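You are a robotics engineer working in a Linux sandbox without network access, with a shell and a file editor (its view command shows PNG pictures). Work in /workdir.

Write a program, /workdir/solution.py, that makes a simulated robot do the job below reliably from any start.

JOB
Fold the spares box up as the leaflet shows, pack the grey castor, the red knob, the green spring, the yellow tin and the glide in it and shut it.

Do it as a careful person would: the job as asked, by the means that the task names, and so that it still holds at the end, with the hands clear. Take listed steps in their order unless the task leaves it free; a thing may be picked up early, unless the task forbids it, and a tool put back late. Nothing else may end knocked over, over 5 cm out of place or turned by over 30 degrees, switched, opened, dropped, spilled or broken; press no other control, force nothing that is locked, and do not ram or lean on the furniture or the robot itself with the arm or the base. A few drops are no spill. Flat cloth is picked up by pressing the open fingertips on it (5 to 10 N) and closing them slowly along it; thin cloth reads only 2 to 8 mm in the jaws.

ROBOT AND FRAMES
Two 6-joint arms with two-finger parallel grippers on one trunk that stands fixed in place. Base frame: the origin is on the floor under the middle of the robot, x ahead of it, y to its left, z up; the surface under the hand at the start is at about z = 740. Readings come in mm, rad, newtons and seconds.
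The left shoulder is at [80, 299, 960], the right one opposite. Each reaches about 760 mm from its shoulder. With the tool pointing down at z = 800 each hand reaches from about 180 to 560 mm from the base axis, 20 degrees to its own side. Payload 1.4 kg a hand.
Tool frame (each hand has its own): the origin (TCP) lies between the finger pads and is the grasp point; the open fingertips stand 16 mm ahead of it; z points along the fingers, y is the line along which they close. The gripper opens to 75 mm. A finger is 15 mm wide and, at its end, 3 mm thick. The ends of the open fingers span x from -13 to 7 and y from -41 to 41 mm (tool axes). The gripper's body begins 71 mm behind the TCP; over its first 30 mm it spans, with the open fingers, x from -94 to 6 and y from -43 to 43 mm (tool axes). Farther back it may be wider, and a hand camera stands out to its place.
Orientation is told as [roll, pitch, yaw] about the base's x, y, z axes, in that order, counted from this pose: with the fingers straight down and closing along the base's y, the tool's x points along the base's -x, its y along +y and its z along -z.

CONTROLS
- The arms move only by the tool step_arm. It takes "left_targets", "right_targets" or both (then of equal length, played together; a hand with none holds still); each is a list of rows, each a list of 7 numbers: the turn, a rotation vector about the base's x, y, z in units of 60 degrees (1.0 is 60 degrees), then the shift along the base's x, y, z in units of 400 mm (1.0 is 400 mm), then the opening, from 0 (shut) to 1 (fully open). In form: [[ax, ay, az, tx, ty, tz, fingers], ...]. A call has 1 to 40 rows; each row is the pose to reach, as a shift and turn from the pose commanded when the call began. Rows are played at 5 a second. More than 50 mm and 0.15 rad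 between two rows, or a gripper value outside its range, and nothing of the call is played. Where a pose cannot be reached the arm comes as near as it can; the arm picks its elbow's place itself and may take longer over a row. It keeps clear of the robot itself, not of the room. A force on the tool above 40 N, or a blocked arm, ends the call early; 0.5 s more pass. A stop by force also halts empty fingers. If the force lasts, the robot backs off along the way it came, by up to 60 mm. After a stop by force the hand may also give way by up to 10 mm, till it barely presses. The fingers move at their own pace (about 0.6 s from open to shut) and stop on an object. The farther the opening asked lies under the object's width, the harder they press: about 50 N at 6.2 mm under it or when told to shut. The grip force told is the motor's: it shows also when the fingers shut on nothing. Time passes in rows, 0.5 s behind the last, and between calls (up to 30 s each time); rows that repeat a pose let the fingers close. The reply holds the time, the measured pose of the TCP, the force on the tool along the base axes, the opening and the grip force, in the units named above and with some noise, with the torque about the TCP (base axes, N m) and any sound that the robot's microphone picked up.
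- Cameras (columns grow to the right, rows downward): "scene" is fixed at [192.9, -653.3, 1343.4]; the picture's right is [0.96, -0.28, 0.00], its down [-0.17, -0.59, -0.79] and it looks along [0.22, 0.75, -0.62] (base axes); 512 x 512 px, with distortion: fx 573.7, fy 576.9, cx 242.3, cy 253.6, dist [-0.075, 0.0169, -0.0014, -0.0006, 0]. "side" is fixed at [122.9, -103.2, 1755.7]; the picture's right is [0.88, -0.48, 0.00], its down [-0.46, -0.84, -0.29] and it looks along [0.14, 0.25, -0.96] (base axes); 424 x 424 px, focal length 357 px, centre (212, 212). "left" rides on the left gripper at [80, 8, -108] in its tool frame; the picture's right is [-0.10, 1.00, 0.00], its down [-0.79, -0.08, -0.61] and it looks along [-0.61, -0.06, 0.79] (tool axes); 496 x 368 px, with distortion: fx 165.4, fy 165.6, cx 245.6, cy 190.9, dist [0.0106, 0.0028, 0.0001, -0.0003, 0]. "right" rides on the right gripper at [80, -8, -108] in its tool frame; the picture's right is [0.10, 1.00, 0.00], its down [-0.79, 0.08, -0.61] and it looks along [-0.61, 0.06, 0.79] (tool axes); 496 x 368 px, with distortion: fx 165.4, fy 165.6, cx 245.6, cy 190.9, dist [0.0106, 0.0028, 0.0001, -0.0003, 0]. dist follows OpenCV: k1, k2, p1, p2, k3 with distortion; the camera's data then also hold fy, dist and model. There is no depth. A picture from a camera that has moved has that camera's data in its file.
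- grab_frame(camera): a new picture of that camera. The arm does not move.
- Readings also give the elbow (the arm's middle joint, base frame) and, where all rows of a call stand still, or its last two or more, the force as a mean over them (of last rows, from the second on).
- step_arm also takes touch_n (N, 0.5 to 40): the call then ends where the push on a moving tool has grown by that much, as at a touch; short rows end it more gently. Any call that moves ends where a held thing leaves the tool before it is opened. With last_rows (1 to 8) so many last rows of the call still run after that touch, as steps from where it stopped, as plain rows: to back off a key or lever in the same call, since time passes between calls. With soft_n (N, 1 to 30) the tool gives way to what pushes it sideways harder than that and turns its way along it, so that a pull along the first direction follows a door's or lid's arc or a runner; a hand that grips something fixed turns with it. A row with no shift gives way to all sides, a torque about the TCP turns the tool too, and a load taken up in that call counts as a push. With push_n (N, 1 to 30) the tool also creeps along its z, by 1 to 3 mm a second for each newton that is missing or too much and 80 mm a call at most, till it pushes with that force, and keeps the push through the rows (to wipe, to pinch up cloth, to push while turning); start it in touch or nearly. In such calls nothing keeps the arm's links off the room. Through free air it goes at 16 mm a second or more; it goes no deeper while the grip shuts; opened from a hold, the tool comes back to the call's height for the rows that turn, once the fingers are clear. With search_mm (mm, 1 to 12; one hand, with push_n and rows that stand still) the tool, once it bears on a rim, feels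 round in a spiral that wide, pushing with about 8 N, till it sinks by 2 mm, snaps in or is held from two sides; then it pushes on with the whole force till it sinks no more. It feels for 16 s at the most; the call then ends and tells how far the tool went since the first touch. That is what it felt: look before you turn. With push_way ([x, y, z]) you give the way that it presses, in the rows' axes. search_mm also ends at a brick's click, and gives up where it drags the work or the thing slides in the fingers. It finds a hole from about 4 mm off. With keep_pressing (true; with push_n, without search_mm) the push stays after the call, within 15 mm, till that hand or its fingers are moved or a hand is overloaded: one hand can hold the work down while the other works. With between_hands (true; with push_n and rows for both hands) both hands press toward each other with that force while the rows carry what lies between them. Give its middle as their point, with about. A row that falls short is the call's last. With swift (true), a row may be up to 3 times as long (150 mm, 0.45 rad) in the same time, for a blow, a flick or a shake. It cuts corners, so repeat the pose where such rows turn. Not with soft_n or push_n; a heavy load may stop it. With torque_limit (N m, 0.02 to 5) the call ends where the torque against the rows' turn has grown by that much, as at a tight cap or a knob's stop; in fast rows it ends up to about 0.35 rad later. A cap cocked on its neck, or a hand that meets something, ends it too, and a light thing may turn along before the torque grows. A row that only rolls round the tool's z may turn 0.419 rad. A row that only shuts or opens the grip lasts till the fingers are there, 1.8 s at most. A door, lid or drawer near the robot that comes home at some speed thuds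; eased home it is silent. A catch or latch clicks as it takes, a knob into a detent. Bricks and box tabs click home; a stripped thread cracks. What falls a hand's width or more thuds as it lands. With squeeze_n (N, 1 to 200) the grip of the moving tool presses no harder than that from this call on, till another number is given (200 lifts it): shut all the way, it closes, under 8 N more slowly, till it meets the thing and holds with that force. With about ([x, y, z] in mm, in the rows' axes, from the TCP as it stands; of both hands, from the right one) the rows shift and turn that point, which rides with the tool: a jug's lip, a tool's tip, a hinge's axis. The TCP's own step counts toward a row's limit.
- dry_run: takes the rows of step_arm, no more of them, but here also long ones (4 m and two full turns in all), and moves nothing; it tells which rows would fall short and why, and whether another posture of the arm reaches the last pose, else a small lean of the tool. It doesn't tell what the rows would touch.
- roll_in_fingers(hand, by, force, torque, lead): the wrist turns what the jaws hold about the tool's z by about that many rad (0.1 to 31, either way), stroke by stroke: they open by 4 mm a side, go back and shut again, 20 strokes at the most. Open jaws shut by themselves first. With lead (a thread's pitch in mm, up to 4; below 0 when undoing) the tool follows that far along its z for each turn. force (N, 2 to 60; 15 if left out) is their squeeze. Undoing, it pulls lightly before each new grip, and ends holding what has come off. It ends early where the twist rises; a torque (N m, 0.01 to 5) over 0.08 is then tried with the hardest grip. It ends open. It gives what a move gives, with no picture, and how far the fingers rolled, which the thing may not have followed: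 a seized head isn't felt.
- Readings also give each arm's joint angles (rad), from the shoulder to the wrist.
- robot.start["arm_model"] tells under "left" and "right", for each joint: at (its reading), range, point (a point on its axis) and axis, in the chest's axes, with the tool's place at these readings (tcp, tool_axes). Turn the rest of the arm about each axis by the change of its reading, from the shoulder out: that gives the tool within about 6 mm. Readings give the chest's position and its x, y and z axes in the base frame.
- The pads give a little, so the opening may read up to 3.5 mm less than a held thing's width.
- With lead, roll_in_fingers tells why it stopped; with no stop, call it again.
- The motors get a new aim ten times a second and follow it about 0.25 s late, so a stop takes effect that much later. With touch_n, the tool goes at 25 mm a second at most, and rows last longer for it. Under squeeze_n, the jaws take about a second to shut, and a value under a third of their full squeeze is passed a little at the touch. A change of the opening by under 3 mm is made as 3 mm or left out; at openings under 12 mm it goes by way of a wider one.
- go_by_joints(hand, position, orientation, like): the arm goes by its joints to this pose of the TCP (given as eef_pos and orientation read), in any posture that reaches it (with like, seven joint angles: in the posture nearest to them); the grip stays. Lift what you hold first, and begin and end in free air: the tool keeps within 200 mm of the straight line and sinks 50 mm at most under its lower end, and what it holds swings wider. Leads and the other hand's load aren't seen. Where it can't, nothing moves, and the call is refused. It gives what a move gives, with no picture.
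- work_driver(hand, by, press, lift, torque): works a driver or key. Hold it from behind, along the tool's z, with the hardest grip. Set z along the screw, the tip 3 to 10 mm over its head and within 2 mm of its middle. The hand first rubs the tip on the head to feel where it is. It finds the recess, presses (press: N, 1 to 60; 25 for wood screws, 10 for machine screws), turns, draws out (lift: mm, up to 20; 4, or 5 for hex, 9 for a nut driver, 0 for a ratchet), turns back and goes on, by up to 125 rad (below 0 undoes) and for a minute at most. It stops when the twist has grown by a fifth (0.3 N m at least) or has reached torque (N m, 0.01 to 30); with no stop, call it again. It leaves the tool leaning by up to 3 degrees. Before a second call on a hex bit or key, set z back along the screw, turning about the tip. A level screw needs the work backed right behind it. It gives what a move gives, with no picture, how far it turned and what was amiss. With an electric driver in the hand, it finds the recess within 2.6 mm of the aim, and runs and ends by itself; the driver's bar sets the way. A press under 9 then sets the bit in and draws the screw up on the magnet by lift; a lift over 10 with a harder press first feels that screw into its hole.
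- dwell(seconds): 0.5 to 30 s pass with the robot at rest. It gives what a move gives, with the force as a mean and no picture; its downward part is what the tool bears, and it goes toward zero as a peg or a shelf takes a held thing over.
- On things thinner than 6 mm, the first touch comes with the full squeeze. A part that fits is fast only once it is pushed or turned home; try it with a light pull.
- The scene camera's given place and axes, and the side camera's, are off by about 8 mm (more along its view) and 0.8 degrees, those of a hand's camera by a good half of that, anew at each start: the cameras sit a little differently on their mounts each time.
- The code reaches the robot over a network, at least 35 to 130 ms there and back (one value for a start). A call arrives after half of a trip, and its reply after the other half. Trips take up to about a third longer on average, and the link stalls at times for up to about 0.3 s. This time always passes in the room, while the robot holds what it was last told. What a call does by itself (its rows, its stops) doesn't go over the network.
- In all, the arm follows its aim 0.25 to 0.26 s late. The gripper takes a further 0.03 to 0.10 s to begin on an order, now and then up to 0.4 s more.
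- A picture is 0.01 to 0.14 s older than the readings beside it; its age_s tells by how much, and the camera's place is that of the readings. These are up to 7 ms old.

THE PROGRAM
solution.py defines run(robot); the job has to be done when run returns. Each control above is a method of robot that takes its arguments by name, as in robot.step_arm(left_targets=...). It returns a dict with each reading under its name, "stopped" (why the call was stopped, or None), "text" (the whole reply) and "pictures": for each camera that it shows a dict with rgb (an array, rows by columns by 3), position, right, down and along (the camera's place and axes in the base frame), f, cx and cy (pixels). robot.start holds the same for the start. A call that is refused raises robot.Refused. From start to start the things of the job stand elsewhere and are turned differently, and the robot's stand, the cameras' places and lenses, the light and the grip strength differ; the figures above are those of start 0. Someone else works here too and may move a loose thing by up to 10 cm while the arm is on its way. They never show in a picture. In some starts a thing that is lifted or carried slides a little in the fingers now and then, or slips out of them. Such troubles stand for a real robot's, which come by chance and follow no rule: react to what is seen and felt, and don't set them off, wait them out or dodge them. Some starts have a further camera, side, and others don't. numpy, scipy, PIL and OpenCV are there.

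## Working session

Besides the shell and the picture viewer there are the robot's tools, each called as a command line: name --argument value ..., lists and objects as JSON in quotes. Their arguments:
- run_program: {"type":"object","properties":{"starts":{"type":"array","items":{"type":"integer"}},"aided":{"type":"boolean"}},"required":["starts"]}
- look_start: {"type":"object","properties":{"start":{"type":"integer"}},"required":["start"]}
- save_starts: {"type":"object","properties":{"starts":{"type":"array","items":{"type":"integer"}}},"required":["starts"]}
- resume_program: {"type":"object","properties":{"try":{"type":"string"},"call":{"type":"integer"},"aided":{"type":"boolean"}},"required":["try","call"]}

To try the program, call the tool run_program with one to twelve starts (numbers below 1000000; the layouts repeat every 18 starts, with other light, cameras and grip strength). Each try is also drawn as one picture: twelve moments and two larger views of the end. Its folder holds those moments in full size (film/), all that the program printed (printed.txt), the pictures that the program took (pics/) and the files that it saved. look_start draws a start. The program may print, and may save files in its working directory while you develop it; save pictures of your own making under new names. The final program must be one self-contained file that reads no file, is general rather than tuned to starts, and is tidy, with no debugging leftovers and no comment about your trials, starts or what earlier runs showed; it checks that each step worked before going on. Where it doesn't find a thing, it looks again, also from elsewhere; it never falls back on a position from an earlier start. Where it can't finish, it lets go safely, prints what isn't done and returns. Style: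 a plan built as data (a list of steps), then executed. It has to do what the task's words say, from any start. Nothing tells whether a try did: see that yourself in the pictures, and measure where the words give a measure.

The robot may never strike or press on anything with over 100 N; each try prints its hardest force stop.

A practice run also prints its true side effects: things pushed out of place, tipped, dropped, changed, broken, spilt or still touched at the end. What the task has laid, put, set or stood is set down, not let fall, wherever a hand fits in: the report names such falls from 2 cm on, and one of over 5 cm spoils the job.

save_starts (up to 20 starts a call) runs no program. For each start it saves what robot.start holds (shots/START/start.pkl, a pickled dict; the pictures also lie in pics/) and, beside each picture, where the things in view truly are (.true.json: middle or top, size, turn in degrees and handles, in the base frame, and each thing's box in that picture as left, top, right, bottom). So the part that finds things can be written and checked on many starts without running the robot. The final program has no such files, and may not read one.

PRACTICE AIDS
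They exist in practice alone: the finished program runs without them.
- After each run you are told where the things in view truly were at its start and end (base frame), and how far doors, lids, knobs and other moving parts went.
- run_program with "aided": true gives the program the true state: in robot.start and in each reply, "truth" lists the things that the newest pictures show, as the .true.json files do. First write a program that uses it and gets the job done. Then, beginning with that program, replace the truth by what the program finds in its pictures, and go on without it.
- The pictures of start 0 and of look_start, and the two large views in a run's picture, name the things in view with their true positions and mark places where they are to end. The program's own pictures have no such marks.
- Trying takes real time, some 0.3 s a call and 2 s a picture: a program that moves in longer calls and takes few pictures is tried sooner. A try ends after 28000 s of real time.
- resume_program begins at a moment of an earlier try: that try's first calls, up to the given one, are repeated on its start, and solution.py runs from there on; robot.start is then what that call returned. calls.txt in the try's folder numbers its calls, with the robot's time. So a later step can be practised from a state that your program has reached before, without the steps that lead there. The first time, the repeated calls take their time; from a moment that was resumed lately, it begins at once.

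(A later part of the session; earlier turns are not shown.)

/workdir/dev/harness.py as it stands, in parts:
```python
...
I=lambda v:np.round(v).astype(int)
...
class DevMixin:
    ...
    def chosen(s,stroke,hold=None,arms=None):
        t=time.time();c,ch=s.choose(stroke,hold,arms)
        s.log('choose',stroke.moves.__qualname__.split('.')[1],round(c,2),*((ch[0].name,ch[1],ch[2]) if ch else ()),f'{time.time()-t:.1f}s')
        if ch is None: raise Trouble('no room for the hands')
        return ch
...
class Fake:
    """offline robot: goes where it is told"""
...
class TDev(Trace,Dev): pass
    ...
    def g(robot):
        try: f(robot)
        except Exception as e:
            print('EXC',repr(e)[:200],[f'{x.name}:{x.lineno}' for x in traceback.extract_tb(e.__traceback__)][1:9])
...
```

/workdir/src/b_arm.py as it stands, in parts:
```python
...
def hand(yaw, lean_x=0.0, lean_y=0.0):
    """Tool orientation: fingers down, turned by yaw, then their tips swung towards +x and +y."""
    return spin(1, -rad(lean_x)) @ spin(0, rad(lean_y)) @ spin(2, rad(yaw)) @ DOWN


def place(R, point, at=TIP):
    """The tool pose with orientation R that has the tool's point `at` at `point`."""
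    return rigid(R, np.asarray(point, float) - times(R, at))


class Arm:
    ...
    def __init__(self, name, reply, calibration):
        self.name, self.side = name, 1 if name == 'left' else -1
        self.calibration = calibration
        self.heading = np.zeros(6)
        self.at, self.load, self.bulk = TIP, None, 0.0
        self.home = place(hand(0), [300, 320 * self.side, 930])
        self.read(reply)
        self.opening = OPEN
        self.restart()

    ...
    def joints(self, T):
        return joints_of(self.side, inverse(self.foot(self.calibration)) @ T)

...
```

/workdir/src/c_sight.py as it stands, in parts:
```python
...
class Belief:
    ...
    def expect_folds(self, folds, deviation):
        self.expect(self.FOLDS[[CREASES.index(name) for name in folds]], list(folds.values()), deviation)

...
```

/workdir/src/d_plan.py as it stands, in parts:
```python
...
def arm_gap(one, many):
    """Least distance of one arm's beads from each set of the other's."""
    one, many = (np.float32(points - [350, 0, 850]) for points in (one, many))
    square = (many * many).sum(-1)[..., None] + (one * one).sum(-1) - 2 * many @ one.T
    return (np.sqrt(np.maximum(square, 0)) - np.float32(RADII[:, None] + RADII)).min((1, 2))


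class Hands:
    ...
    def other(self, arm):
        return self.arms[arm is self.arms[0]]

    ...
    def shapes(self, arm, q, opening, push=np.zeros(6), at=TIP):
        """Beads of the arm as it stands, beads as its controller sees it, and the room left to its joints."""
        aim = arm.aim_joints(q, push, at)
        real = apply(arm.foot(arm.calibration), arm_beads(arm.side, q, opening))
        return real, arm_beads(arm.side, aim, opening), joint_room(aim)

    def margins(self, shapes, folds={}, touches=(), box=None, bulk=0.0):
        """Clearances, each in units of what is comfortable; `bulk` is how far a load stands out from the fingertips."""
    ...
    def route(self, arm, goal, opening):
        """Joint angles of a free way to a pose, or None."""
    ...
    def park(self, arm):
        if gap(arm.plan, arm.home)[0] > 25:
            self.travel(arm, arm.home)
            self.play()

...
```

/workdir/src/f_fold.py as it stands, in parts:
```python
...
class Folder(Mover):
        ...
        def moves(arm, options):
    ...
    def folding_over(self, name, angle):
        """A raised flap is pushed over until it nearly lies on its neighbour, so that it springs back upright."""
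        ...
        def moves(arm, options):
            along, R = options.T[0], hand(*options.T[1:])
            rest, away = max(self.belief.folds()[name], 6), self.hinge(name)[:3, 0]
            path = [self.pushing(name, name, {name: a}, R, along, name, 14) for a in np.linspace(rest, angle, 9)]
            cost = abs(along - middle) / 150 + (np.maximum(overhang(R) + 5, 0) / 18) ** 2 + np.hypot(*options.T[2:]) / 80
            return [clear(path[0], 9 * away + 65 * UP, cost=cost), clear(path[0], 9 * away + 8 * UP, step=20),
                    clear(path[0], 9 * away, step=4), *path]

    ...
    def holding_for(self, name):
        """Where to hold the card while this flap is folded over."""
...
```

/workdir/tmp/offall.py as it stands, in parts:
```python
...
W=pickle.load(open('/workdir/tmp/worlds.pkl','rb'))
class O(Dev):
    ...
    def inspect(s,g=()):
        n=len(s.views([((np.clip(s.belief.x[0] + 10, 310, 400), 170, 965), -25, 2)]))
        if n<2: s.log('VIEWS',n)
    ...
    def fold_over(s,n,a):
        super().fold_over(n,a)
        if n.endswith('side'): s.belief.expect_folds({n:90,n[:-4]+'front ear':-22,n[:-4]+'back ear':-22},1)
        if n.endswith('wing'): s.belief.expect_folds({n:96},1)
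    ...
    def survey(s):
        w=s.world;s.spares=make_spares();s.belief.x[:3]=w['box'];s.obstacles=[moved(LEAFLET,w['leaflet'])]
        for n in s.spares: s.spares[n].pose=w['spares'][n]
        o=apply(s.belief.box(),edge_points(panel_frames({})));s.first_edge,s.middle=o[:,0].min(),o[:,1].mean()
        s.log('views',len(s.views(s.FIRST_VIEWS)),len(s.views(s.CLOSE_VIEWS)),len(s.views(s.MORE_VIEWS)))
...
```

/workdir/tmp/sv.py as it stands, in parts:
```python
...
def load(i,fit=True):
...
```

```bash
cd /workdir; cat src/h_job.py; cat dev/harness.py; cat tmp/offall.py
```

```text
from g_lid import *
# ---------------------------------------------------------------- the job


class Job(Lidder):
    """The steps of the plan. Each does the next thing that its goal still needs and says whether the goal is met."""

    clicks = 0
    doubts = ()

    def named(self, name):
        """The model's name of a panel on the far or near side."""
        far, near = ('right', 'left') if np.cos(self.belief.x[2]) > 0 else ('left', 'right')
        return name.replace('far', far).replace('near', near)

    def angle(self, name):
        return self.belief.folds()[name]

    def check(self):
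        self.inspect(self.doubts)

    def find_things(self):
        self.survey()
        return True

    def stand_up(self, name, over, least, most=125):
        """Fold a flap so far over that it springs back to at least this angle."""
        name = self.named(name)
        if self.angle(name) >= least:
            return True

        def strokes(job):
            cost = job.choose(job.cracking(name))[0] if job.angle(name) < 7 else 0
            job.belief.expect_folds({name: max(job.angle(name), 14)}, 1)
            return cost if cost == np.inf else cost / 2 + job.choose(job.folding_over(name, over), job.holding_for(name))[0]

        self.make_room(strokes, 2.6)
        ears = [ear for ear in CREASES if PANELS[ear].parent == name and ear.endswith('ear')]
        self.doubts = [{name: a} | dict.fromkeys(ears, -22 * (a > 60)) for a in (*range(0, 30, 4), *range(30, most, 6))]
        if self.angle(name) < 7:
            self.crack(name)
        else:
            self.fold_over(name, min(max(over, self.angle(name) + 78), 172))
        self.check()
        return self.angle(name) >= least

    def loosen_front(self):
        """Tip the front's free edge off the table while there is room for that."""
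        self.make_room(lambda job: job.choose(job.cracking('inner'))[0], 1.5)
        self.doubts = [{'top': a, 'inner': a * 0.6} for a in range(0, 20, 2)]
        self.crack('inner')
        self.check()
        return self.angle('top') + self.angle('inner') / 2 > 4

    def ear_turn(self, name):
        """The cost of turning an ear in, in one go or two, and how far to turn it first."""
        rest, hold = self.angle(name), self.holding_anywhere()
        best = self.choose(self.turning_ear(name, 162), hold)[0] - 0.5, 162
        for first in (90, 130, 55) * (best[0] > 1.8 and rest < 15):
            cost = self.choose(self.turning_ear(name, first), hold)[0]
            if cost < best[0]:
                self.belief.x[Belief.FOLDS[CREASES.index(name)]] = rest_after(first)
                best = min(best, (max(cost, self.choose(self.turning_ear(name, 162), hold)[0]), first))
                self.belief.x[Belief.FOLDS[CREASES.index(name)]] = rest
        return best

    def turn_in(self, name):
        name = self.named(name)
        self.make_room(lambda job: job.ear_turn(name)[0], 2.4)
        self.doubts = [{name: a} for a in (self.angle(name), *range(-42, 70, 8))]
        self.turn_ear(name, self.ear_turn(name)[1])
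        self.doubts = ()
        self.check()
        return self.angle(name) > 80

    def build_front(self):
        if self.angle('front') < 80 or self.angle('top') + self.angle('inner') < 150:
            self.make_room(lambda job: job.choose(job.rolling_front(), job.holding_base())[0], 2.4)
            self.doubts = [{'front': 90, 'top': 90, 'inner': 90},
                           *[dict(zip(('front', 'top', 'inner'), a)) for a in grid(range(0, 91, 15), (8, 25, 45), (6, 25, 45))]]
            self.roll_front()
            self.check()
            return False
        for along in (0, -50, 50):
            if self.clicks < 2:
                self.press_tabs(along)
        self.check()
        return self.clicks > 0 and self.angle('front') > 80

    def stand_back(self):
        self.doubts = [dict(zip(('back', 'lid'), a)) for a in grid(range(0, 70, 5), (0, 6, 12))]
        if self.angle('back') < 10:
            self.make_room(lambda job: job.choose(job.lifting_lid(), job.tray_hold())[0], 3)
            self.lift_lid()
        else:
            self.raise_back()
        self.check()
        return self.angle('back') > 35

    def put_in(self, name, slot):
        self.doubts = ()
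        if not self.in_box(name):
            self.pack(name, slot)
        elif name not in self.packed:
            self.packed.append(name)
        return True

    def close_up(self):
        self.doubts = [{'back': 88, 'lid': 93, 'flap': 85},
                       *[{'back': b, 'lid': a, 'flap': f} for b, a, f in grid(range(35, 91, 8), range(0, 81, 10), (30, 45, 60))]]
        self.shut_lid()
        self.check()
        return self.angle('back') + self.angle('lid') > 168

    def let_go(self):
        """Set down what is carried, take the hands off the work and draw them back."""
        for arm in self.arms:
            arm.rows = []
            if arm.load and arm.width > 4:
                self.travel(arm, shift(0, 0, 60) @ arm.load.pose).go(arm.load.pose, step=8).wait(2)
                self.play()
            arm.load, arm.bulk = None, 0.0
            arm.go(arm.pose()).wait(3, min(arm.width + 20, OPEN) if arm.width > 1 else 0)
        self.play(squeeze_n=UNLIMITED)
        for arm in sorted(self.arms, key=lambda arm: -arm.plan[2, 3]):
            arm.rise(np.clip(TABLE + 110 - arm.plan[2, 3], 0, 80))
            self.play()
        for arm in self.arms:
            self.park(arm)

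    def recover(self):
        """After a trouble: hands off, and a fresh look at the box and the spares."""
        self.let_go()
        if self.spares and all(spare.pose is not None for spare in self.spares.values()) or self.packed:
            self.belief.loosen(6)
            self.check()
            lenses = self.views(self.FIRST_VIEWS)
            self.fit(lenses)
            self.seek([name for name in self.spares if name not in self.packed], lenses)


@dataclass
class Step:
    what: str
    action: callable
    arguments: tuple = ()


PLAN = [Step('find the blank and the spares', Job.find_things),
        Step('fold the far side wall up', Job.stand_up, ('far side', 152, 84)),
        Step('fold the near side wall up', Job.stand_up, ('near side', 152, 84)),
        Step('lift the edge of the front', Job.loosen_front),
        *[Step(f'turn the {ear} ear in', Job.turn_in, (ear + ' ear',)) for ear in ('far front', 'far back', 'near front', 'near back')],
        Step('raise the front and roll the inner wall in till its tabs click', Job.build_front),
        Step('fold the far wing up', Job.stand_up, ('far wing', 168, 87)),
        Step('fold the near wing up', Job.stand_up, ('near wing', 168, 87)),
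        Step('fold the flap up', Job.stand_up, ('flap', 108, 48)),
        Step('raise the back wall', Job.stand_back),
        *[Step(f'pack the {name}', Job.put_in, (name, slot)) for name, slot in (
            ('grey castor', (-25, -27)), ('red knob', (55, 37)), ('green spring', (0, 36)),
            ('yellow tin', (-54, 36)), ('glide', (56, -27)))],
        Step('shut the lid', Job.close_up)]


def perform(job, step, tries=7):
    """Work at a step until its goal is met; says whether it was."""
    for _ in range(tries):
        try:
            if step.action(job, *step.arguments):
                return True
        except Trouble as trouble:
            print(f'{step.what}: {trouble}')
            try:
                job.recover()
            except Trouble as again:
                print(f'looking again: {again}')
    return False


def run(robot):
    job = Job(robot)
    for number, step in enumerate(PLAN):
        if not perform(job, step):
            print('Not done: ' + '; '.join(step.what for step in PLAN[number:]))
            break
    try:
        job.let_go()
    except Trouble as trouble:
        print(f'drawing back: {trouble}')
import sys; sys.path.insert(0,'/workdir/src')
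import pickle,glob,time,os,traceback
from h_job import *
np.set_printoptions(precision=1,suppress=True,linewidth=160)
def draw(lens,frames,scale=2):
    im=cv2.resize(np.clip(lens.image[...,::-1],0,255).astype('u1'),None,fx=scale,fy=scale,interpolation=cv2.INTER_CUBIC)
    P=edge_points(frames);P=P[P[:,2]>20];P=P[cast(frames,P/P[:,2:])>P[:,2]-1]
    for u in (lens.pixels(P) if len(P) else []): cv2.circle(im,tuple(np.clip(np.round((u+.5)*scale-.5),-9999,9999).astype(int)),1,(255,0,0),-1)
    return im
SHORT=lambda k:k[11:].replace('left ','L').replace('right ','R').replace(' wall','').replace('wall ','').replace('lid ','').replace('front ear','fe').replace('back ear','be')
I=lambda v:np.round(v).astype(int)
yaw_of=lambda T:np.degrees(np.arctan2(T[1,0],T[0,0]))
class DevMixin:
    calls=0;truth={};verbose=True;now=0;echo=False;quiet=False;watch=None;seen={}
    def log(s,*a):
        if s.quiet: return
        t=' '.join(map(str,(s.calls,*a)))
        if s.echo: print(t)
        if s.echo!='only':
            with open('log.txt','a') as f: f.write(t+'\n')
    def call(s,control,**kw):
        r=getattr(s.robot,control)(**kw);s.calls+=1
        if 'truth' in r and control=='grab_frame':
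            s.truth=dict(s.truth,**{t['name']:t for t in r['truth']})
        if control!='grab_frame':
            s.truth={}
            extra=[l for l in r['text'].split('\n') if l and not l.startswith(('time_s','left_','right_','chest','left joints allow','right joints allow','stops so far'))]
            if extra or r['stopped']: s.log('!!',r['stopped'],str(extra)[:330])
            s.now=r['time_s']
        return r
    def picture(s,arm):
        lens=super().picture(arm);lens.n=s.calls;return lens
    def fit(s,lenses):
        x0=s.belief.x.copy();see=Belief.see_card;sh=[]
        def spy(b,l): sh.append(see(b,l));return sh[-1]
        Belief.see_card=spy
        try: ok=super().fit(lenses)
        finally: Belief.see_card=see
        for lens in lenses:
            V=inverse(lens.pose)@s.belief.box()
            cv2.imwrite(f'v{lens.n:03d}.jpg',draw(lens,{k:V@T for k,T in panel_frames(s.belief.folds()).items()}))
        s.log('  fit',ok,[l.n for l in lenses],['%.2f'%v for v in sh],'d',(s.belief.x-x0)[:3]*[1,1,57.3]);return ok
    def chosen(s,stroke,hold=None,arms=None):
        t=time.time();c,ch=s.choose(stroke,hold,arms)
        s.log('choose',stroke.moves.__qualname__.split('.')[1],round(c,2),*((ch[0].name,ch[1],ch[2]) if ch else ()),f'{time.time()-t:.1f}s')
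        if ch is None: raise Trouble('no room for the hands')
        return ch
    def effort(s,strokes,goal,without=()):
        c=super().effort(strokes,goal,without);s.efforts.append('%.0f,%.0f,%.0f:%.1f%s'%(*goal*[1,1,57.3],c,'*'*len(without)));return c
    def make_room(s,strokes,easy):
        s.efforts=[];t=time.time()
        try: super().make_room(strokes,easy)
        finally: s.log('room',len(s.efforts),*(s.efforts if len(s.efforts)<7 else s.efforts[:3]+s.efforts[-3:]),f'{time.time()-t:.0f}s')
    def slide(s,way):
        s.log('slide',*[I(w*[1,1,57.3]) for w in way]);super().slide(way)
    def set_aside(s,name,way):
        s.log('aside',name);super().set_aside(name,way)
    def sight(s,arm,name):
        d=super().sight(arm,name);s.log('  sight',name,'%.1f'%d,s.spare_error(name));return d
    def spare_error(s,name):
        t=s.truth.get(name+' wheels' if 'castor' in name else name);b=s.truth.get('spares box');p=s.spares[name].pose
        if p is None: return 'none'
        o=f'{I(p[:2,3])}/{yaw_of(p):.0f}'
        if t: o+=f" true {I(t['centre'])}"
        if name in s.truth: o+=f"/{(s.truth[name]['yaw']+90):.0f} tilt {s.truth[name]['tilt']}"
        return o
    def inspect(s,guesses=()):
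        try: return super().inspect(guesses)
        finally: s.log('B',s.believed());s.log('T',s.true('scene') if s.aided else '')
    def check_load(s,arm,name):
        s.log('  load',arm.width);super().check_load(arm,name)
    @property
    def aided(s): return 'truth' in s.robot.start
    def true(s,*cams):
        for c in cams*s.aided: s.call('grab_frame',camera=c)
        T=s.truth;b=T.get('spares box',{})
        return ' '.join(map(str,[*I(b.get('centre',[0,0])[:2]),b.get('yaw'),*(['tilt',b['tilt']] if b.get('tilt') else []),*[f"{SHORT(k)}={t['now']:.0f}" for k,t in sorted(T.items()) if k.startswith('spares') and 'now' in t and abs(t['now'])>=.8]]))
    def believed(s):
        x=s.belief.x;return f'{x[0]:.0f} {x[1]:.0f} {np.degrees(x[2]):.1f} '+' '.join(sorted(f"{SHORT('spares box '+k)}={v:.0f}" for k,v in s.belief.folds().items() if abs(v)>1.8))
    def note(s,what,arm):
        B=s.belief.box()
        s.log(what,I(apply(inverse(B)@arm.pose(),arm.at)),'plan',I(apply(inverse(B)@arm.plan,arm.at)),'w%.1f'%arm.width,I(B[:3,:3].T@arm.push[:3]),s.true(arm.name) if s.watch else '')
    def save(s):
        d={k:v for k,v in s.__dict__.items() if k!='robot'};pickle.dump(d,open(f'state{s.calls}.pkl','wb'))
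    @classmethod
    def resume(cls,robot,run,call):
        s=cls.__new__(cls);s.__dict__=pickle.load(open(glob.glob(f'/workdir/runs/{run}*/state{call}.pkl')[0],'rb'));s.robot=robot;return s
    def work(s,first=None,last=99,tries=7):
        for k in range(getattr(s,'step',0) if first is None else first,min(last+1,len(PLAN))):
            step=PLAN[k];s.step=k;s.save();s.log('=====',k,step.what,'t=%.0f'%s.now)
            for _ in range(tries):
                try:
                    if getattr(s,step.action.__name__)(*step.arguments): break
                except Trouble as e:
                    s.log('TROUBLE',e,[f'{x.name}:{x.lineno}' for x in traceback.extract_tb(e.__traceback__)][1:6])
                    try: s.recover()
                    except Trouble as e: s.log('TROUBLE again',e,[f'{x.name}:{x.lineno}' for x in traceback.extract_tb(e.__traceback__)][1:6])
            else:
                s.log('FAILED');print('failed at',k,step.what);break
            if k==0:
                for n in s.spares: s.log(n,s.spare_error(n))
        s.step=k+1;s.save();s.let_go();s.log('END',s.true('scene'))
class Dev(DevMixin,Job): pass
class Fake:
    """offline robot: goes where it is told"""
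    class Refused(Exception): pass
    def __init__(s):
        s.start={'pictures':{n:{'rgb':np.ones((368,496,3))} for n in ('left','right')}}
        for n,side in (('left',1),('right',-1)):
            s.start.update({n+'_orientation':[0,0,0],n+'_eef_pos':[300,320*side,946],n+'_force':[0,0,0],n+'_width':75})
class Trace:
    """plays a few moves at a time and logs both hands"""
    every=1;tracing=False;cam='scene'
    def follow(s,arm,moves,holder=None):
        if not s.tracing: return super().follow(arm,moves,holder)
        for k in range(0,len(moves),s.every):
            super().follow(arm,moves[k:k+s.every],holder);s.play(**getattr(s,'opts',{}))
            B=s.belief.box();tip=lambda a:apply(inverse(B)@a.pose(),a.at);bead=lambda a:apply(a.foot(a.calibration),arm_beads(a.side,a.bent_joints()+a.calibration[:6],a.width))
            m=moves[k:k+s.every][-1];o=s.other(arm)
            s.log([round(v) for v in m.folds.values()],I(tip(arm)),I(tip(arm)-apply(inverse(B)@arm.plan,arm.at)),'w%.0f'%arm.width,'F',I(-B[:3,:3].T@arm.force),I(B[:3,:3].T@arm.push[:3]),*(('H',I(tip(o)),I(-B[:3,:3].T@o.force),'g%.0f'%arm_gap(bead(arm),bead(o)[None])[0]) if o.push.any() else ()),s.true(s.cam if s.cam else arm.name).replace('.0',''))
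class TDev(Trace,Dev): pass
def brief(f):
    def g(robot):
        try: f(robot)
        except Exception as e:
            print('EXC',repr(e)[:200],[f'{x.name}:{x.lineno}' for x in traceback.extract_tb(e.__traceback__)][1:9])
    return g
import sys; sys.path.insert(0,'/workdir/dev')
from harness import *
W=pickle.load(open('/workdir/tmp/worlds.pkl','rb'))
class O(Dev):
    rows=0;echo='only'
    def play(s,**k):
        s.rows+=max(len(a.rows) for a in s.arms)+2.5;s.now=s.rows/5
        for a in s.arms:
            a.rows=[];a.aim=a.last_row;a.width=max(a.opening,2);a.told=chain(a.side,a.aim_joints(a.q,a.push*0,a.at))[2]
        return 'click click'
    def look(s,arm): s.rows+=5
    def picture(s,arm): return None
    def note(s,*a): pass
    def save(s): pass
    def sight(s,*a): return 0
    def check_load(s,*a): pass
    def inspect(s,g=()):
        n=len(s.views([((np.clip(s.belief.x[0] + 10, 310, 400), 170, 965), -25, 2)]))
        if n<2: s.log('VIEWS',n)
    def recover(s): s.let_go()
    def drive(s,arm,holder,path,angles,lead=0): s.follow(arm,path[::12]+path[-1:],holder);s.play();return angles[-1]
    def crack(s,n): super().crack(n);s.belief.expect_folds({'top':8,'inner':5} if n=='inner' else {n:14},1)
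    def fold_over(s,n,a):
        super().fold_over(n,a)
        if n.endswith('side'): s.belief.expect_folds({n:90,n[:-4]+'front ear':-22,n[:-4]+'back ear':-22},1)
        if n.endswith('wing'): s.belief.expect_folds({n:96},1)
    def shut_lid(s): super().shut_lid();s.belief.expect_folds({'back':88,'lid':93,'flap':85},1)
    def survey(s):
        w=s.world;s.spares=make_spares();s.belief.x[:3]=w['box'];s.obstacles=[moved(LEAFLET,w['leaflet'])]
        for n in s.spares: s.spares[n].pose=w['spares'][n]
        o=apply(s.belief.box(),edge_points(panel_frames({})));s.first_edge,s.middle=o[:,0].min(),o[:,1].mean()
        s.log('views',len(s.views(s.FIRST_VIEWS)),len(s.views(s.CLOSE_VIEWS)),len(s.views(s.MORE_VIEWS)))
if __name__=='__main__':
    for i in sys.argv[1].split(','):
        J=O(Fake());J.world=W[int(i)];t=time.time();print('#####',i);J.work(tries=3,last=int(sys.argv[2]) if len(sys.argv)>2 else 99);print('cpu',round(time.time()-t))
```

```bash
cd /workdir; export OMP_NUM_THREADS=1 OPENBLAS_NUM_THREADS=1
sed -i 's/for first in (90, 130, 55) \* (best\[0\] > 1.8 and rest < 15):/for first in (90, 130, 55) if best[0] > 1.8 and rest < 15 else ():/' src/h_job.py
(timeout 560 python3 tmp/offall.py 4 > tmp/o4.txt 2>&1 &) ; timeout 560 python3 tmp/offall.py 3 > tmp/o3.txt 2>&1; cat tmp/o4.txt | cut -c1-200; echo; grep -v choose tmp/o3.txt | cut -c1-200
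```

```text
##### 3
0 ===== 0 find the blank and the spares t=0
0 views 6 6 6
0 grey castor [ 227 -302]/5
0 red knob [ 244 -422]/150
0 green spring [ 480 -285]/-24
0 yellow tin [268 298]/-147
0 glide [410 393]/-163
0 ===== 1 fold the far side wall up t=55
0 room 1 379,-30,-9:1.8 3s
0 room 1 379,-30,-9:1.6 3s
0 ===== 2 fold the near side wall up t=116
0 aside yellow tin
0 slide [379 -30  -9] [420 -15   7]
0 room 10 379,-30,-9:7.4 379,-30,-9:7.4 400,-15,7:3.2* 380,-55,0:7.7** 380,-15,7:6.9* 420,-15,7:1.6* 26s
0 room 1 420,-15,7:1.2 2s
0 ===== 3 lift the edge of the front t=216
0 room 1 420,-15,7:0.3 0s
0 ===== 4 turn the far front ear in t=236
0 room 1 420,-15,7:1.3 2s
0 ===== 5 turn the far back ear in t=273
0 room 1 420,-15,7:1.1 1s
0 ===== 6 turn the near front ear in t=308
0 room 1 420,-15,7:1.7 7s
0 room 1 420,-15,7:1.2 1s
0 ===== 7 turn the near back ear in t=375
0 room 1 420,-15,7:1.7 9s
0 room 1 420,-15,7:1.2 2s
0 ===== 8 raise the front and roll the inner wall in till its tabs click t=437
0 room 1 420,-15,7:2.7 1s
0 ===== 9 fold the far wing up t=474
0 slide [420 -15   7] [400 -55   7]
0 room 6 420,-15,7:inf 420,-15,7:inf 400,-15,7:3.7 400,-55,0:inf 400,25,7:4.4* 400,-55,7:2.7 8s
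0 room 1 400,-55,7:2.6 1s
0 TROUBLE no free way for the right arm ['stand_up:43', 'fold_over:24', 'fold_over:138', 'begin:71', 'travel:228']
0 room 1 400,-55,7:2.6 1s
0 TROUBLE no free way for the right arm ['stand_up:43', 'fold_over:24', 'fold_over:138', 'begin:71', 'travel:228']
0 FAILED
failed at 9 fold the far wing up
0 END 0 0 None
cpu 131
```

```bash
cd /workdir; sleep 20; cat tmp/o4.txt | cut -c1-200
```

```text
##### 4
0 ===== 0 find the blank and the spares t=0
0 views 6 6 6
0 grey castor [ 277 -302]/5
0 red knob [ 263 -222]/73
0 green spring [ 606 -134]/-108
0 yellow tin [490 369]/127
0 glide [667 225]/153
0 ===== 1 fold the far side wall up t=55
0 room 1 380,-38,2:2.3 3s
0 choose cracking 0.45 right [ 0.  1.  0. 47.] None 0.4s
0 room 1 380,-38,2:2.1 3s
0 choose folding_over 2.11 right [ 0.  0. 12. 20.] [-25.  30.  45.   0. -28.] 2.9s
0 ===== 2 fold the near side wall up t=109
0 aside red knob
0 choose carrying 1.77 right [340.   5.   0.] None 2.4s
0 slide [380 -38   2] [400 -15  -7]
0 choose holding 0.0 right [ -35. -105.   90.    0.    0.] [  0. 215.  45.   0.   0.] 0.6s
0 room 9 380,-38,2:7.5 380,-38,2:7.5* 400,-15,0:3.2* 400,25,0:3.2** 400,-55,7:3.2** 400,-55,-7:3.1* 26s
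0 choose cracking 0.52 right [ 0.  1.  0. 37.] None 0.4s
0 VIEWS 1
0 room 1 400,-15,-7:2.8 2s
0 choose folding_over 2.8 right [  0. -90.   0. -20.] [ -5.   0.  90. -20. -28.] 2.2s
0 ===== 3 lift the edge of the front t=205
0 room 1 400,-15,-7:0.4 0s
0 choose cracking 0.44 right [-24.  -1.   0.  47.] None 0.1s
0 ===== 4 turn the far front ear in t=226
0 room 1 400,-15,-7:0.8 2s
0 choose turning_ear 1.27 right [41. -1.  0.] [  0.  40.  45.   0. -28.] 1.7s
0 ===== 5 turn the far back ear in t=261
0 room 1 400,-15,-7:1.3 1s
0 choose turning_ear 1.84 left [41. -1.  0.] [-50. -40. -45.   0.  28.] 1.3s
0 ===== 6 turn the near front ear in t=297
0 room 1 400,-15,-7:1.7 14s
0 choose turning_ear 0.77 right [41. -1.  0.] [  0.   0. -45.   0. -28.] 2.7s
0 room 1 400,-15,-7:1.2 3s
0 choose turning_ear 1.72 right [41.  1.  0.] [  0. 105.   0.   0. -28.] 2.6s
0 ===== 7 turn the near back ear in t=360
0 room 1 400,-15,-7:1.7 8s
0 choose turning_ear 0.8 left [41. -1.  0.] [ 0.  0. 45.  0. 28.] 2.5s
0 room 1 400,-15,-7:1.2 1s
0 choose turning_ear 1.67 left [36.  1.  8.] [  0. -40.  45.   0.  28.] 1.2s
0 ===== 8 raise the front and roll the inner wall in till its tabs click t=426
0 room 1 400,-15,-7:1.2 2s
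0 choose rolling_front 1.17 right [0. 1. 0.] [  0.  15.   0.   0. -28.] 2.0s
0 ===== 9 fold the far wing up t=461
0 slide [400 -15  -7] [400 -15   0]
0 choose holding 0.01 right [-35. -35.  90.   0.   0.] [  0. 215.   0.   0.   0.] 0.4s
0 room 3 400,-15,-7:3.7 400,-15,-7:3.7 400,-15,0:2.4 6s
0 choose cracking 0.04 left [217.   1.   0.  47.] None 0.7s
0 room 1 400,-15,0:2.4 1s
0 choose folding_over 2.38 left [207.2  60.    0.    0. ] [-60. 142.  45.  20.   0.] 0.9s
0 TROUBLE no free way for the right arm ['stand_up:43', 'fold_over:24', 'fold_over:138', 'begin:71', 'travel:228']
0 room 1 400,-15,0:2.4 1s
0 choose folding_over 2.38 left [207.2  60.    0.    0. ] [-60. 142.  45.  20.   0.] 0.8s
0 TROUBLE no free way for the right arm ['stand_up:43', 'fold_over:24', 'fold_over:138', 'begin:71', 'travel:228']
0 FAILED
failed at 9 fold the far wing up
0 END 0 0 None
cpu 142
```

```bash
cd /workdir; export OMP_NUM_THREADS=1 OPENBLAS_NUM_THREADS=1
cat > tmp/r1.py <<'E'
import sys; sys.path.insert(0,'/workdir/tmp')
from offall import *
J=O(Fake());J.world=W[4];J.survey()
J.belief.x[:3]=400,-15,0
J.belief.expect_folds({'left side':90,'right side':90,'front':90,'top':90,'inner':90,**{e:90 for e in CREASES if 'ear' in e},'right wing':14},1)
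J.spares['red knob'].pose=None
J.inspect()
st,h=J.folding_over('right wing',168),J.holding_for('right wing')
arm,o,hd=J.chosen(st,h)
hol=J.other(arm);g=h.moves(hol,hd)[0].pose
print(hol.name,I(g[:3,3]),np.round(hol.joints(g),2),np.round(hol.q,2))
print(J.margins(J.shapes(hol,hol.joints(g),0)))
for a in J.arms: print(a.name,I(a.plan[:3,3]))
def gp():
    b=J.shapes(arm,arm.q,arm.width);s=J.shapes(hol,hol.joints(g)[None],0);return arm_gap(b[0],s[0]),arm_gap(b[1],s[1])
print(gp(),J.route(hol,g,0) is None)
J.park(arm);print(gp(),J.route(hol,g,0) is None)
E
python3 tmp/r1.py
```

```text
0 views 6 6 6
0 choose folding_over 2.38 left [207.2  60.    0.    0. ] [-60. 142.  45.  20.   0.] 0.8s
right [335 127 830] [1.1 1.1 0.7 1.1 1.9 0.3] [ 0.4  0.5  1.2  1.4  1.6 -0.1]
[ 5.7 12.2 29.5 30.5  8.7]
left [399 170 981]
right [ 399 -170  981]
(array([8.1], dtype=float32), array([8.1], dtype=float32)) True
(array([5.2], dtype=float32), array([6.2], dtype=float32)) True
```

```bash
cd /workdir; export OMP_NUM_THREADS=1 OPENBLAS_NUM_THREADS=1
cat >> tmp/r1.py <<'E'
b=J.shapes(arm,arm.q,arm.width)[0];s=J.shapes(hol,hol.joints(g),0)[0]
D=np.linalg.norm(b[:,None]-s,axis=-1)-RADII[:,None]-RADII
i,j=np.unravel_index(D.argmin(),D.shape);print(i,j,len(RADII),b[i],s[j],RADII[i],RADII[j])
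E
python3 tmp/r1.py | tail -1
```

```text
44 62 75 [ 324.8  270.2 1004. ] [ 339.5  218.9 1008.5] 12.321428571428573 36.0
```

```bash
cd /workdir; export OMP_NUM_THREADS=1 OPENBLAS_NUM_THREADS=1
sed -i 's/self.home = place(hand(0), \[300, 320 \* self.side, 930\])/self.home = place(hand(15 * self.side), [290, 400 * self.side, 930])/' src/b_arm.py
(timeout 570 python3 tmp/offall.py 4 > tmp/o4.txt 2>&1 &) ; timeout 560 python3 tmp/offall.py 3 > tmp/o3.txt 2>&1; sleep 5; sed -n '/= 9/,$p' tmp/o4.txt | cut -c1-200; echo; grep -v choose tmp/o3.txt | sed -n '/= 9/,$p'| cut -c1-200
```

```text
0 ===== 9 fold the far wing up t=484
0 slide [420 -15   7] [400 -55   7]
0 room 6 420,-15,7:inf 420,-15,7:inf 400,-15,7:3.7 400,-55,0:inf 400,25,7:4.4* 400,-55,7:2.7 8s
0 room 1 400,-55,7:2.6 1s
0 VIEWS 1
0 ===== 10 fold the near wing up t=563
0 slide [400 -55   7] [400 -15   0]
0 room 4 400,-55,7:5.8 400,-55,7:5.8 400,-15,0:2.8 400,-15,7:6.0 7s
0 room 1 400,-15,0:2.8 2s
0 VIEWS 1
0 ===== 11 fold the flap up t=643
0 room 1 400,-15,0:1.8 1s
0 room 1 400,-15,0:1.7 1s
0 VIEWS 1
0 ===== 12 raise the back wall t=696
0 room 1 400,-15,0:1.0 1s
0 ===== 13 pack the grey castor t=756
0 ===== 14 pack the red knob t=779
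0 ===== 15 pack the green spring t=803
0 ===== 16 pack the yellow tin t=826
0 TROUBLE no room for the hands ['put_in:103', 'pack:281', 'carry:222', 'chosen:46']
0 TROUBLE no room for the hands ['put_in:103', 'pack:281', 'carry:222', 'chosen:46']
0 TROUBLE no room for the hands ['put_in:103', 'pack:281', 'carry:222', 'chosen:46']
0 FAILED
failed at 16 pack the yellow tin
0 END 0 0 None
cpu 163
```

```bash
cd /workdir; sleep 15; sed -n '/= 9/,$p' tmp/o4.txt | cut -c1-200; python3 - <<'E'
import pickle,numpy as np
W=pickle.load(open('/workdir/tmp/worlds.pkl','rb'))
for i in range(18):
    w=W[i];print(i,np.round(w['box'][:2]),round(np.degrees(w['box'][2])),'L',np.round(w['leaflet'][:2,3]),*[f"{n.split()[-1][:3]}({p[0,3]:.0f},{p[1,3]:.0f})" for n,p in w['spares'].items()])
E
```

```text
0 ===== 9 fold the far wing up t=468
0 slide [400 -15  -7] [400 -15   0]
0 choose holding 0.01 right [-35. -35.  90.   0.   0.] [  0. 215.   0.   0.   0.] 0.4s
0 room 3 400,-15,-7:3.7 400,-15,-7:3.7 400,-15,0:2.4 6s
0 choose cracking 0.04 left [217.   1.   0.  47.] None 0.6s
0 room 1 400,-15,0:2.4 1s
0 choose folding_over 2.38 left [207.2  60.    0.    0. ] [-60. 142.  45.  20.   0.] 0.9s
0 VIEWS 0
0 ===== 10 fold the near wing up t=542
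0 room 1 400,-15,0:2.8 3s
0 choose cracking 0.12 left [-217.    1.    0.   47.] None 0.6s
0 room 1 400,-15,0:2.8 2s
0 choose folding_over 2.81 right [-217.  -90.  -12.  -20.] [ 30. 260.   0.  20. -28.] 2.0s
0 VIEWS 1
0 ===== 11 fold the flap up t=601
0 room 1 400,-15,0:1.8 1s
0 choose cracking 0.35 left [31.7  1.   0.  47. ] None 0.2s
0 room 1 400,-15,0:1.6 1s
0 choose folding_over 1.63 left [ 31.7 -90.  -24.    0. ] [-60. 160. -45.   0.   0.] 0.9s
0 VIEWS 1
0 ===== 12 raise the back wall t=654
0 room 1 400,-15,0:1.0 1s
0 choose lifting_lid 0.96 left [ -1.  220.    1.  -30.    0.5] [ 0. 15. 45.  0. 28.] 1.0s
0 choose swinging_lid 1.87 left [  0. -30. -42.   0.] [  0. -10.   0.   0.  28.] 0.8s
0 ===== 13 pack the grey castor t=715
0 choose carrying 1.13 right [  0. -10.   4.] None 0.2s
0 ===== 14 pack the red knob t=738
0 choose carrying 1.05 right [320.  20.  23.] None 2.0s
0 ===== 15 pack the green spring t=761
0 choose carrying 2.78 right [180.  32.   6.] None 0.1s
0 ===== 16 pack the yellow tin t=781
0 choose carrying inf 2.6s
0 TROUBLE no room for the hands ['put_in:103', 'pack:281', 'carry:222', 'chosen:46']
0 choose carrying inf 2.4s
0 TROUBLE no room for the hands ['put_in:103', 'pack:281', 'carry:222', 'chosen:46']
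0 choose carrying inf 2.4s
0 TROUBLE no room for the hands ['put_in:103', 'pack:281', 'carry:222', 'chosen:46']
0 FAILED
failed at 16 pack the yellow tin
0 END 0 0 None
cpu 171
0 [341.  47.] -12 L [595. 113.] cas(227,-252) kno(332,-204) spr(482,-152) tin(367,466) gli(216,402)
1 [343. -37.] 25 L [531.  79.] cas(227,-302) kno(333,-369) spr(431,-293) tin(501,383) gli(441,288)
2 [325. -40.] -9 L [558.  96.] cas(227,-302) kno(572,-263) spr(371,-361) tin(385,403) gli(449,325)
3 [379. -30.] -9 L [566. 122.] cas(227,-302) kno(244,-422) spr(480,-285) tin(268,298) gli(410,393)
4 [380. -38.] 2 L [659. -66.] cas(277,-302) kno(263,-222) spr(606,-134) tin(490,369) gli(667,225)
5 [323. -19.] -24 L [570. 121.] cas(227,-302) kno(461,-288) spr(491,-110) tin(203,360) gli(280,314)
6 [ 499. -163.] -2 L [ 755. -164.] cas(377,-402) kno(696,-206) spr(550,-446) tin(391,208) gli(525,245)
7 [ 409. -158.] -7 L [627.  12.] cas(277,-402) kno(562,-416) spr(490,-424) tin(308,204) gli(447,243)
8 [444. -48.] -14 L [668.  47.] cas(327,-302) kno(467,-312) spr(652,-277) tin(555,421) gli(413,340)
9 [ 378. -168.] 4 L [576. -60.] cas(277,-402) kno(467,-464) spr(485,-385) tin(252,238) gli(535,230)
10 [ 323. -126.] -28 L [579. -17.] cas(227,-402) kno(483,-357) spr(420,-428) tin(321,231) gli(473,258)
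11 [344.  61.] -9 L [600.  51.] cas(227,-202) kno(464,-136) spr(344,-249) tin(313,448) gli(220,286)
12 [ 434. -121.] -15 L [ 625. -110.] cas(277,-352) kno(593,-403) spr(312,-456) tin(345,323) gli(546,264)
13 [447.  -7.] -8 L [625. 154.] cas(327,-302) kno(505,-276) spr(330,-375) tin(299,302) gli(272,389)
14 [268.  21.] -162 L [ 533. -131.] cas(227,-402) kno(434,-331) spr(317,-380) tin(531,150) gli(439,222)
15 [410.  18.] -3 L [632.  19.] cas(327,-252) kno(559,-187) spr(476,-321) tin(597,285) gli(469,457)
16 [466. -51.] -11 L [766.  -0.] cas(377,-302) kno(651,-110) spr(583,-326) tin(384,265) gli(417,354)
17 [ 384. -124.] 17 L [641. -13.] cas(277,-352) kno(384,-390) spr(577,-247) tin(255,276) gli(413,353)
```

```bash
cd /workdir; export OMP_NUM_THREADS=1 OPENBLAS_NUM_THREADS=1
cat > tmp/r1.py <<'E'
import sys; sys.path.insert(0,'/workdir/tmp')
from offall import *
J=O(Fake());J.world=W[4];J.survey()
J.belief.x[:3]=400,-15,0
J.belief.expect_folds({'left side':90,'right side':90,'front':90,'top':90,'inner':90,**{e:90 for e in CREASES if 'ear' in e},'right wing':14,'left wing':14,'flap':14},1)
J.spares['red knob'].pose=None
J.inspect()
for n in ('right wing','left wing','flap'):
  J.fold_over(n,168 if n!='flap' else 108)
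  for a in J.arms:
    o=J.other(a)
    g=place(hand(-25*a.side,2),[410,170*a.side,965])
    s=J.shapes(a,a.q[None],a.width);b=J.shapes(o,o.q,o.width)
    print(a.name,I(a.plan[:3,3]),J.margins(s),arm_gap(b[0],s[0]),'goal',J.margins(J.shapes(a,a.joints(g),OPEN)),arm_gap(b[0],J.shapes(a,a.joints(g)[None],OPEN)[0]),J.route(a,g,OPEN) is not None,J.route(a,a.home,OPEN) is not None)
  J.inspect()
E
python3 tmp/r1.py
```

```text
0 views 6 6 6
0 choose folding_over 2.38 left [207.2  60.    0.    0. ] [-60. 142.  45.  20.   0.] 0.7s
left [507 192 834] [[ 6.7  6.6 12.9 32.  21.1]] [62.7] goal [ 1.3 36.1 26.8 79.  24.4] [39.9] False True
right [336 128 781] [[ 7.7  4.1 26.9 14.3  8.9]] [62.7] goal [ 1.3 34.5 27.8 79.  24.4] [206.] False False
0 VIEWS 0
0 choose folding_over 2.72 right [-217.  -90.  -12.  -20.] [ 30. 260.   0.  20. -28.] 1.5s
left [427 252 779] [[16.9  3.8 15.5 12.9 23.3]] [32.] goal [ 1.3 36.1 26.8 79.  24.4] [32.3] False True
right [293 197 832] [[ 9.4  6.3 33.4 31.2  9.7]] [32.] goal [ 1.3 34.5 27.8 79.  24.4] [366.9] True True
0 VIEWS 1
0 choose folding_over 1.62 left [ 31.7 -90.  -24.    0. ] [-60. 160. -45.   0.   0.] 0.8s
left [368 303 818] [[11.8  5.4 19.1 25.5 17.7]] [89.7] goal [ 1.3 36.1 26.8 79.  24.4] [-24.8] False True
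right [340 147 781] [[ 5.4  3.7 24.1 14.3 17. ]] [89.7] goal [ 1.3 34.5 27.8 79.  24.4] [403.2] True True
0 VIEWS 1
```

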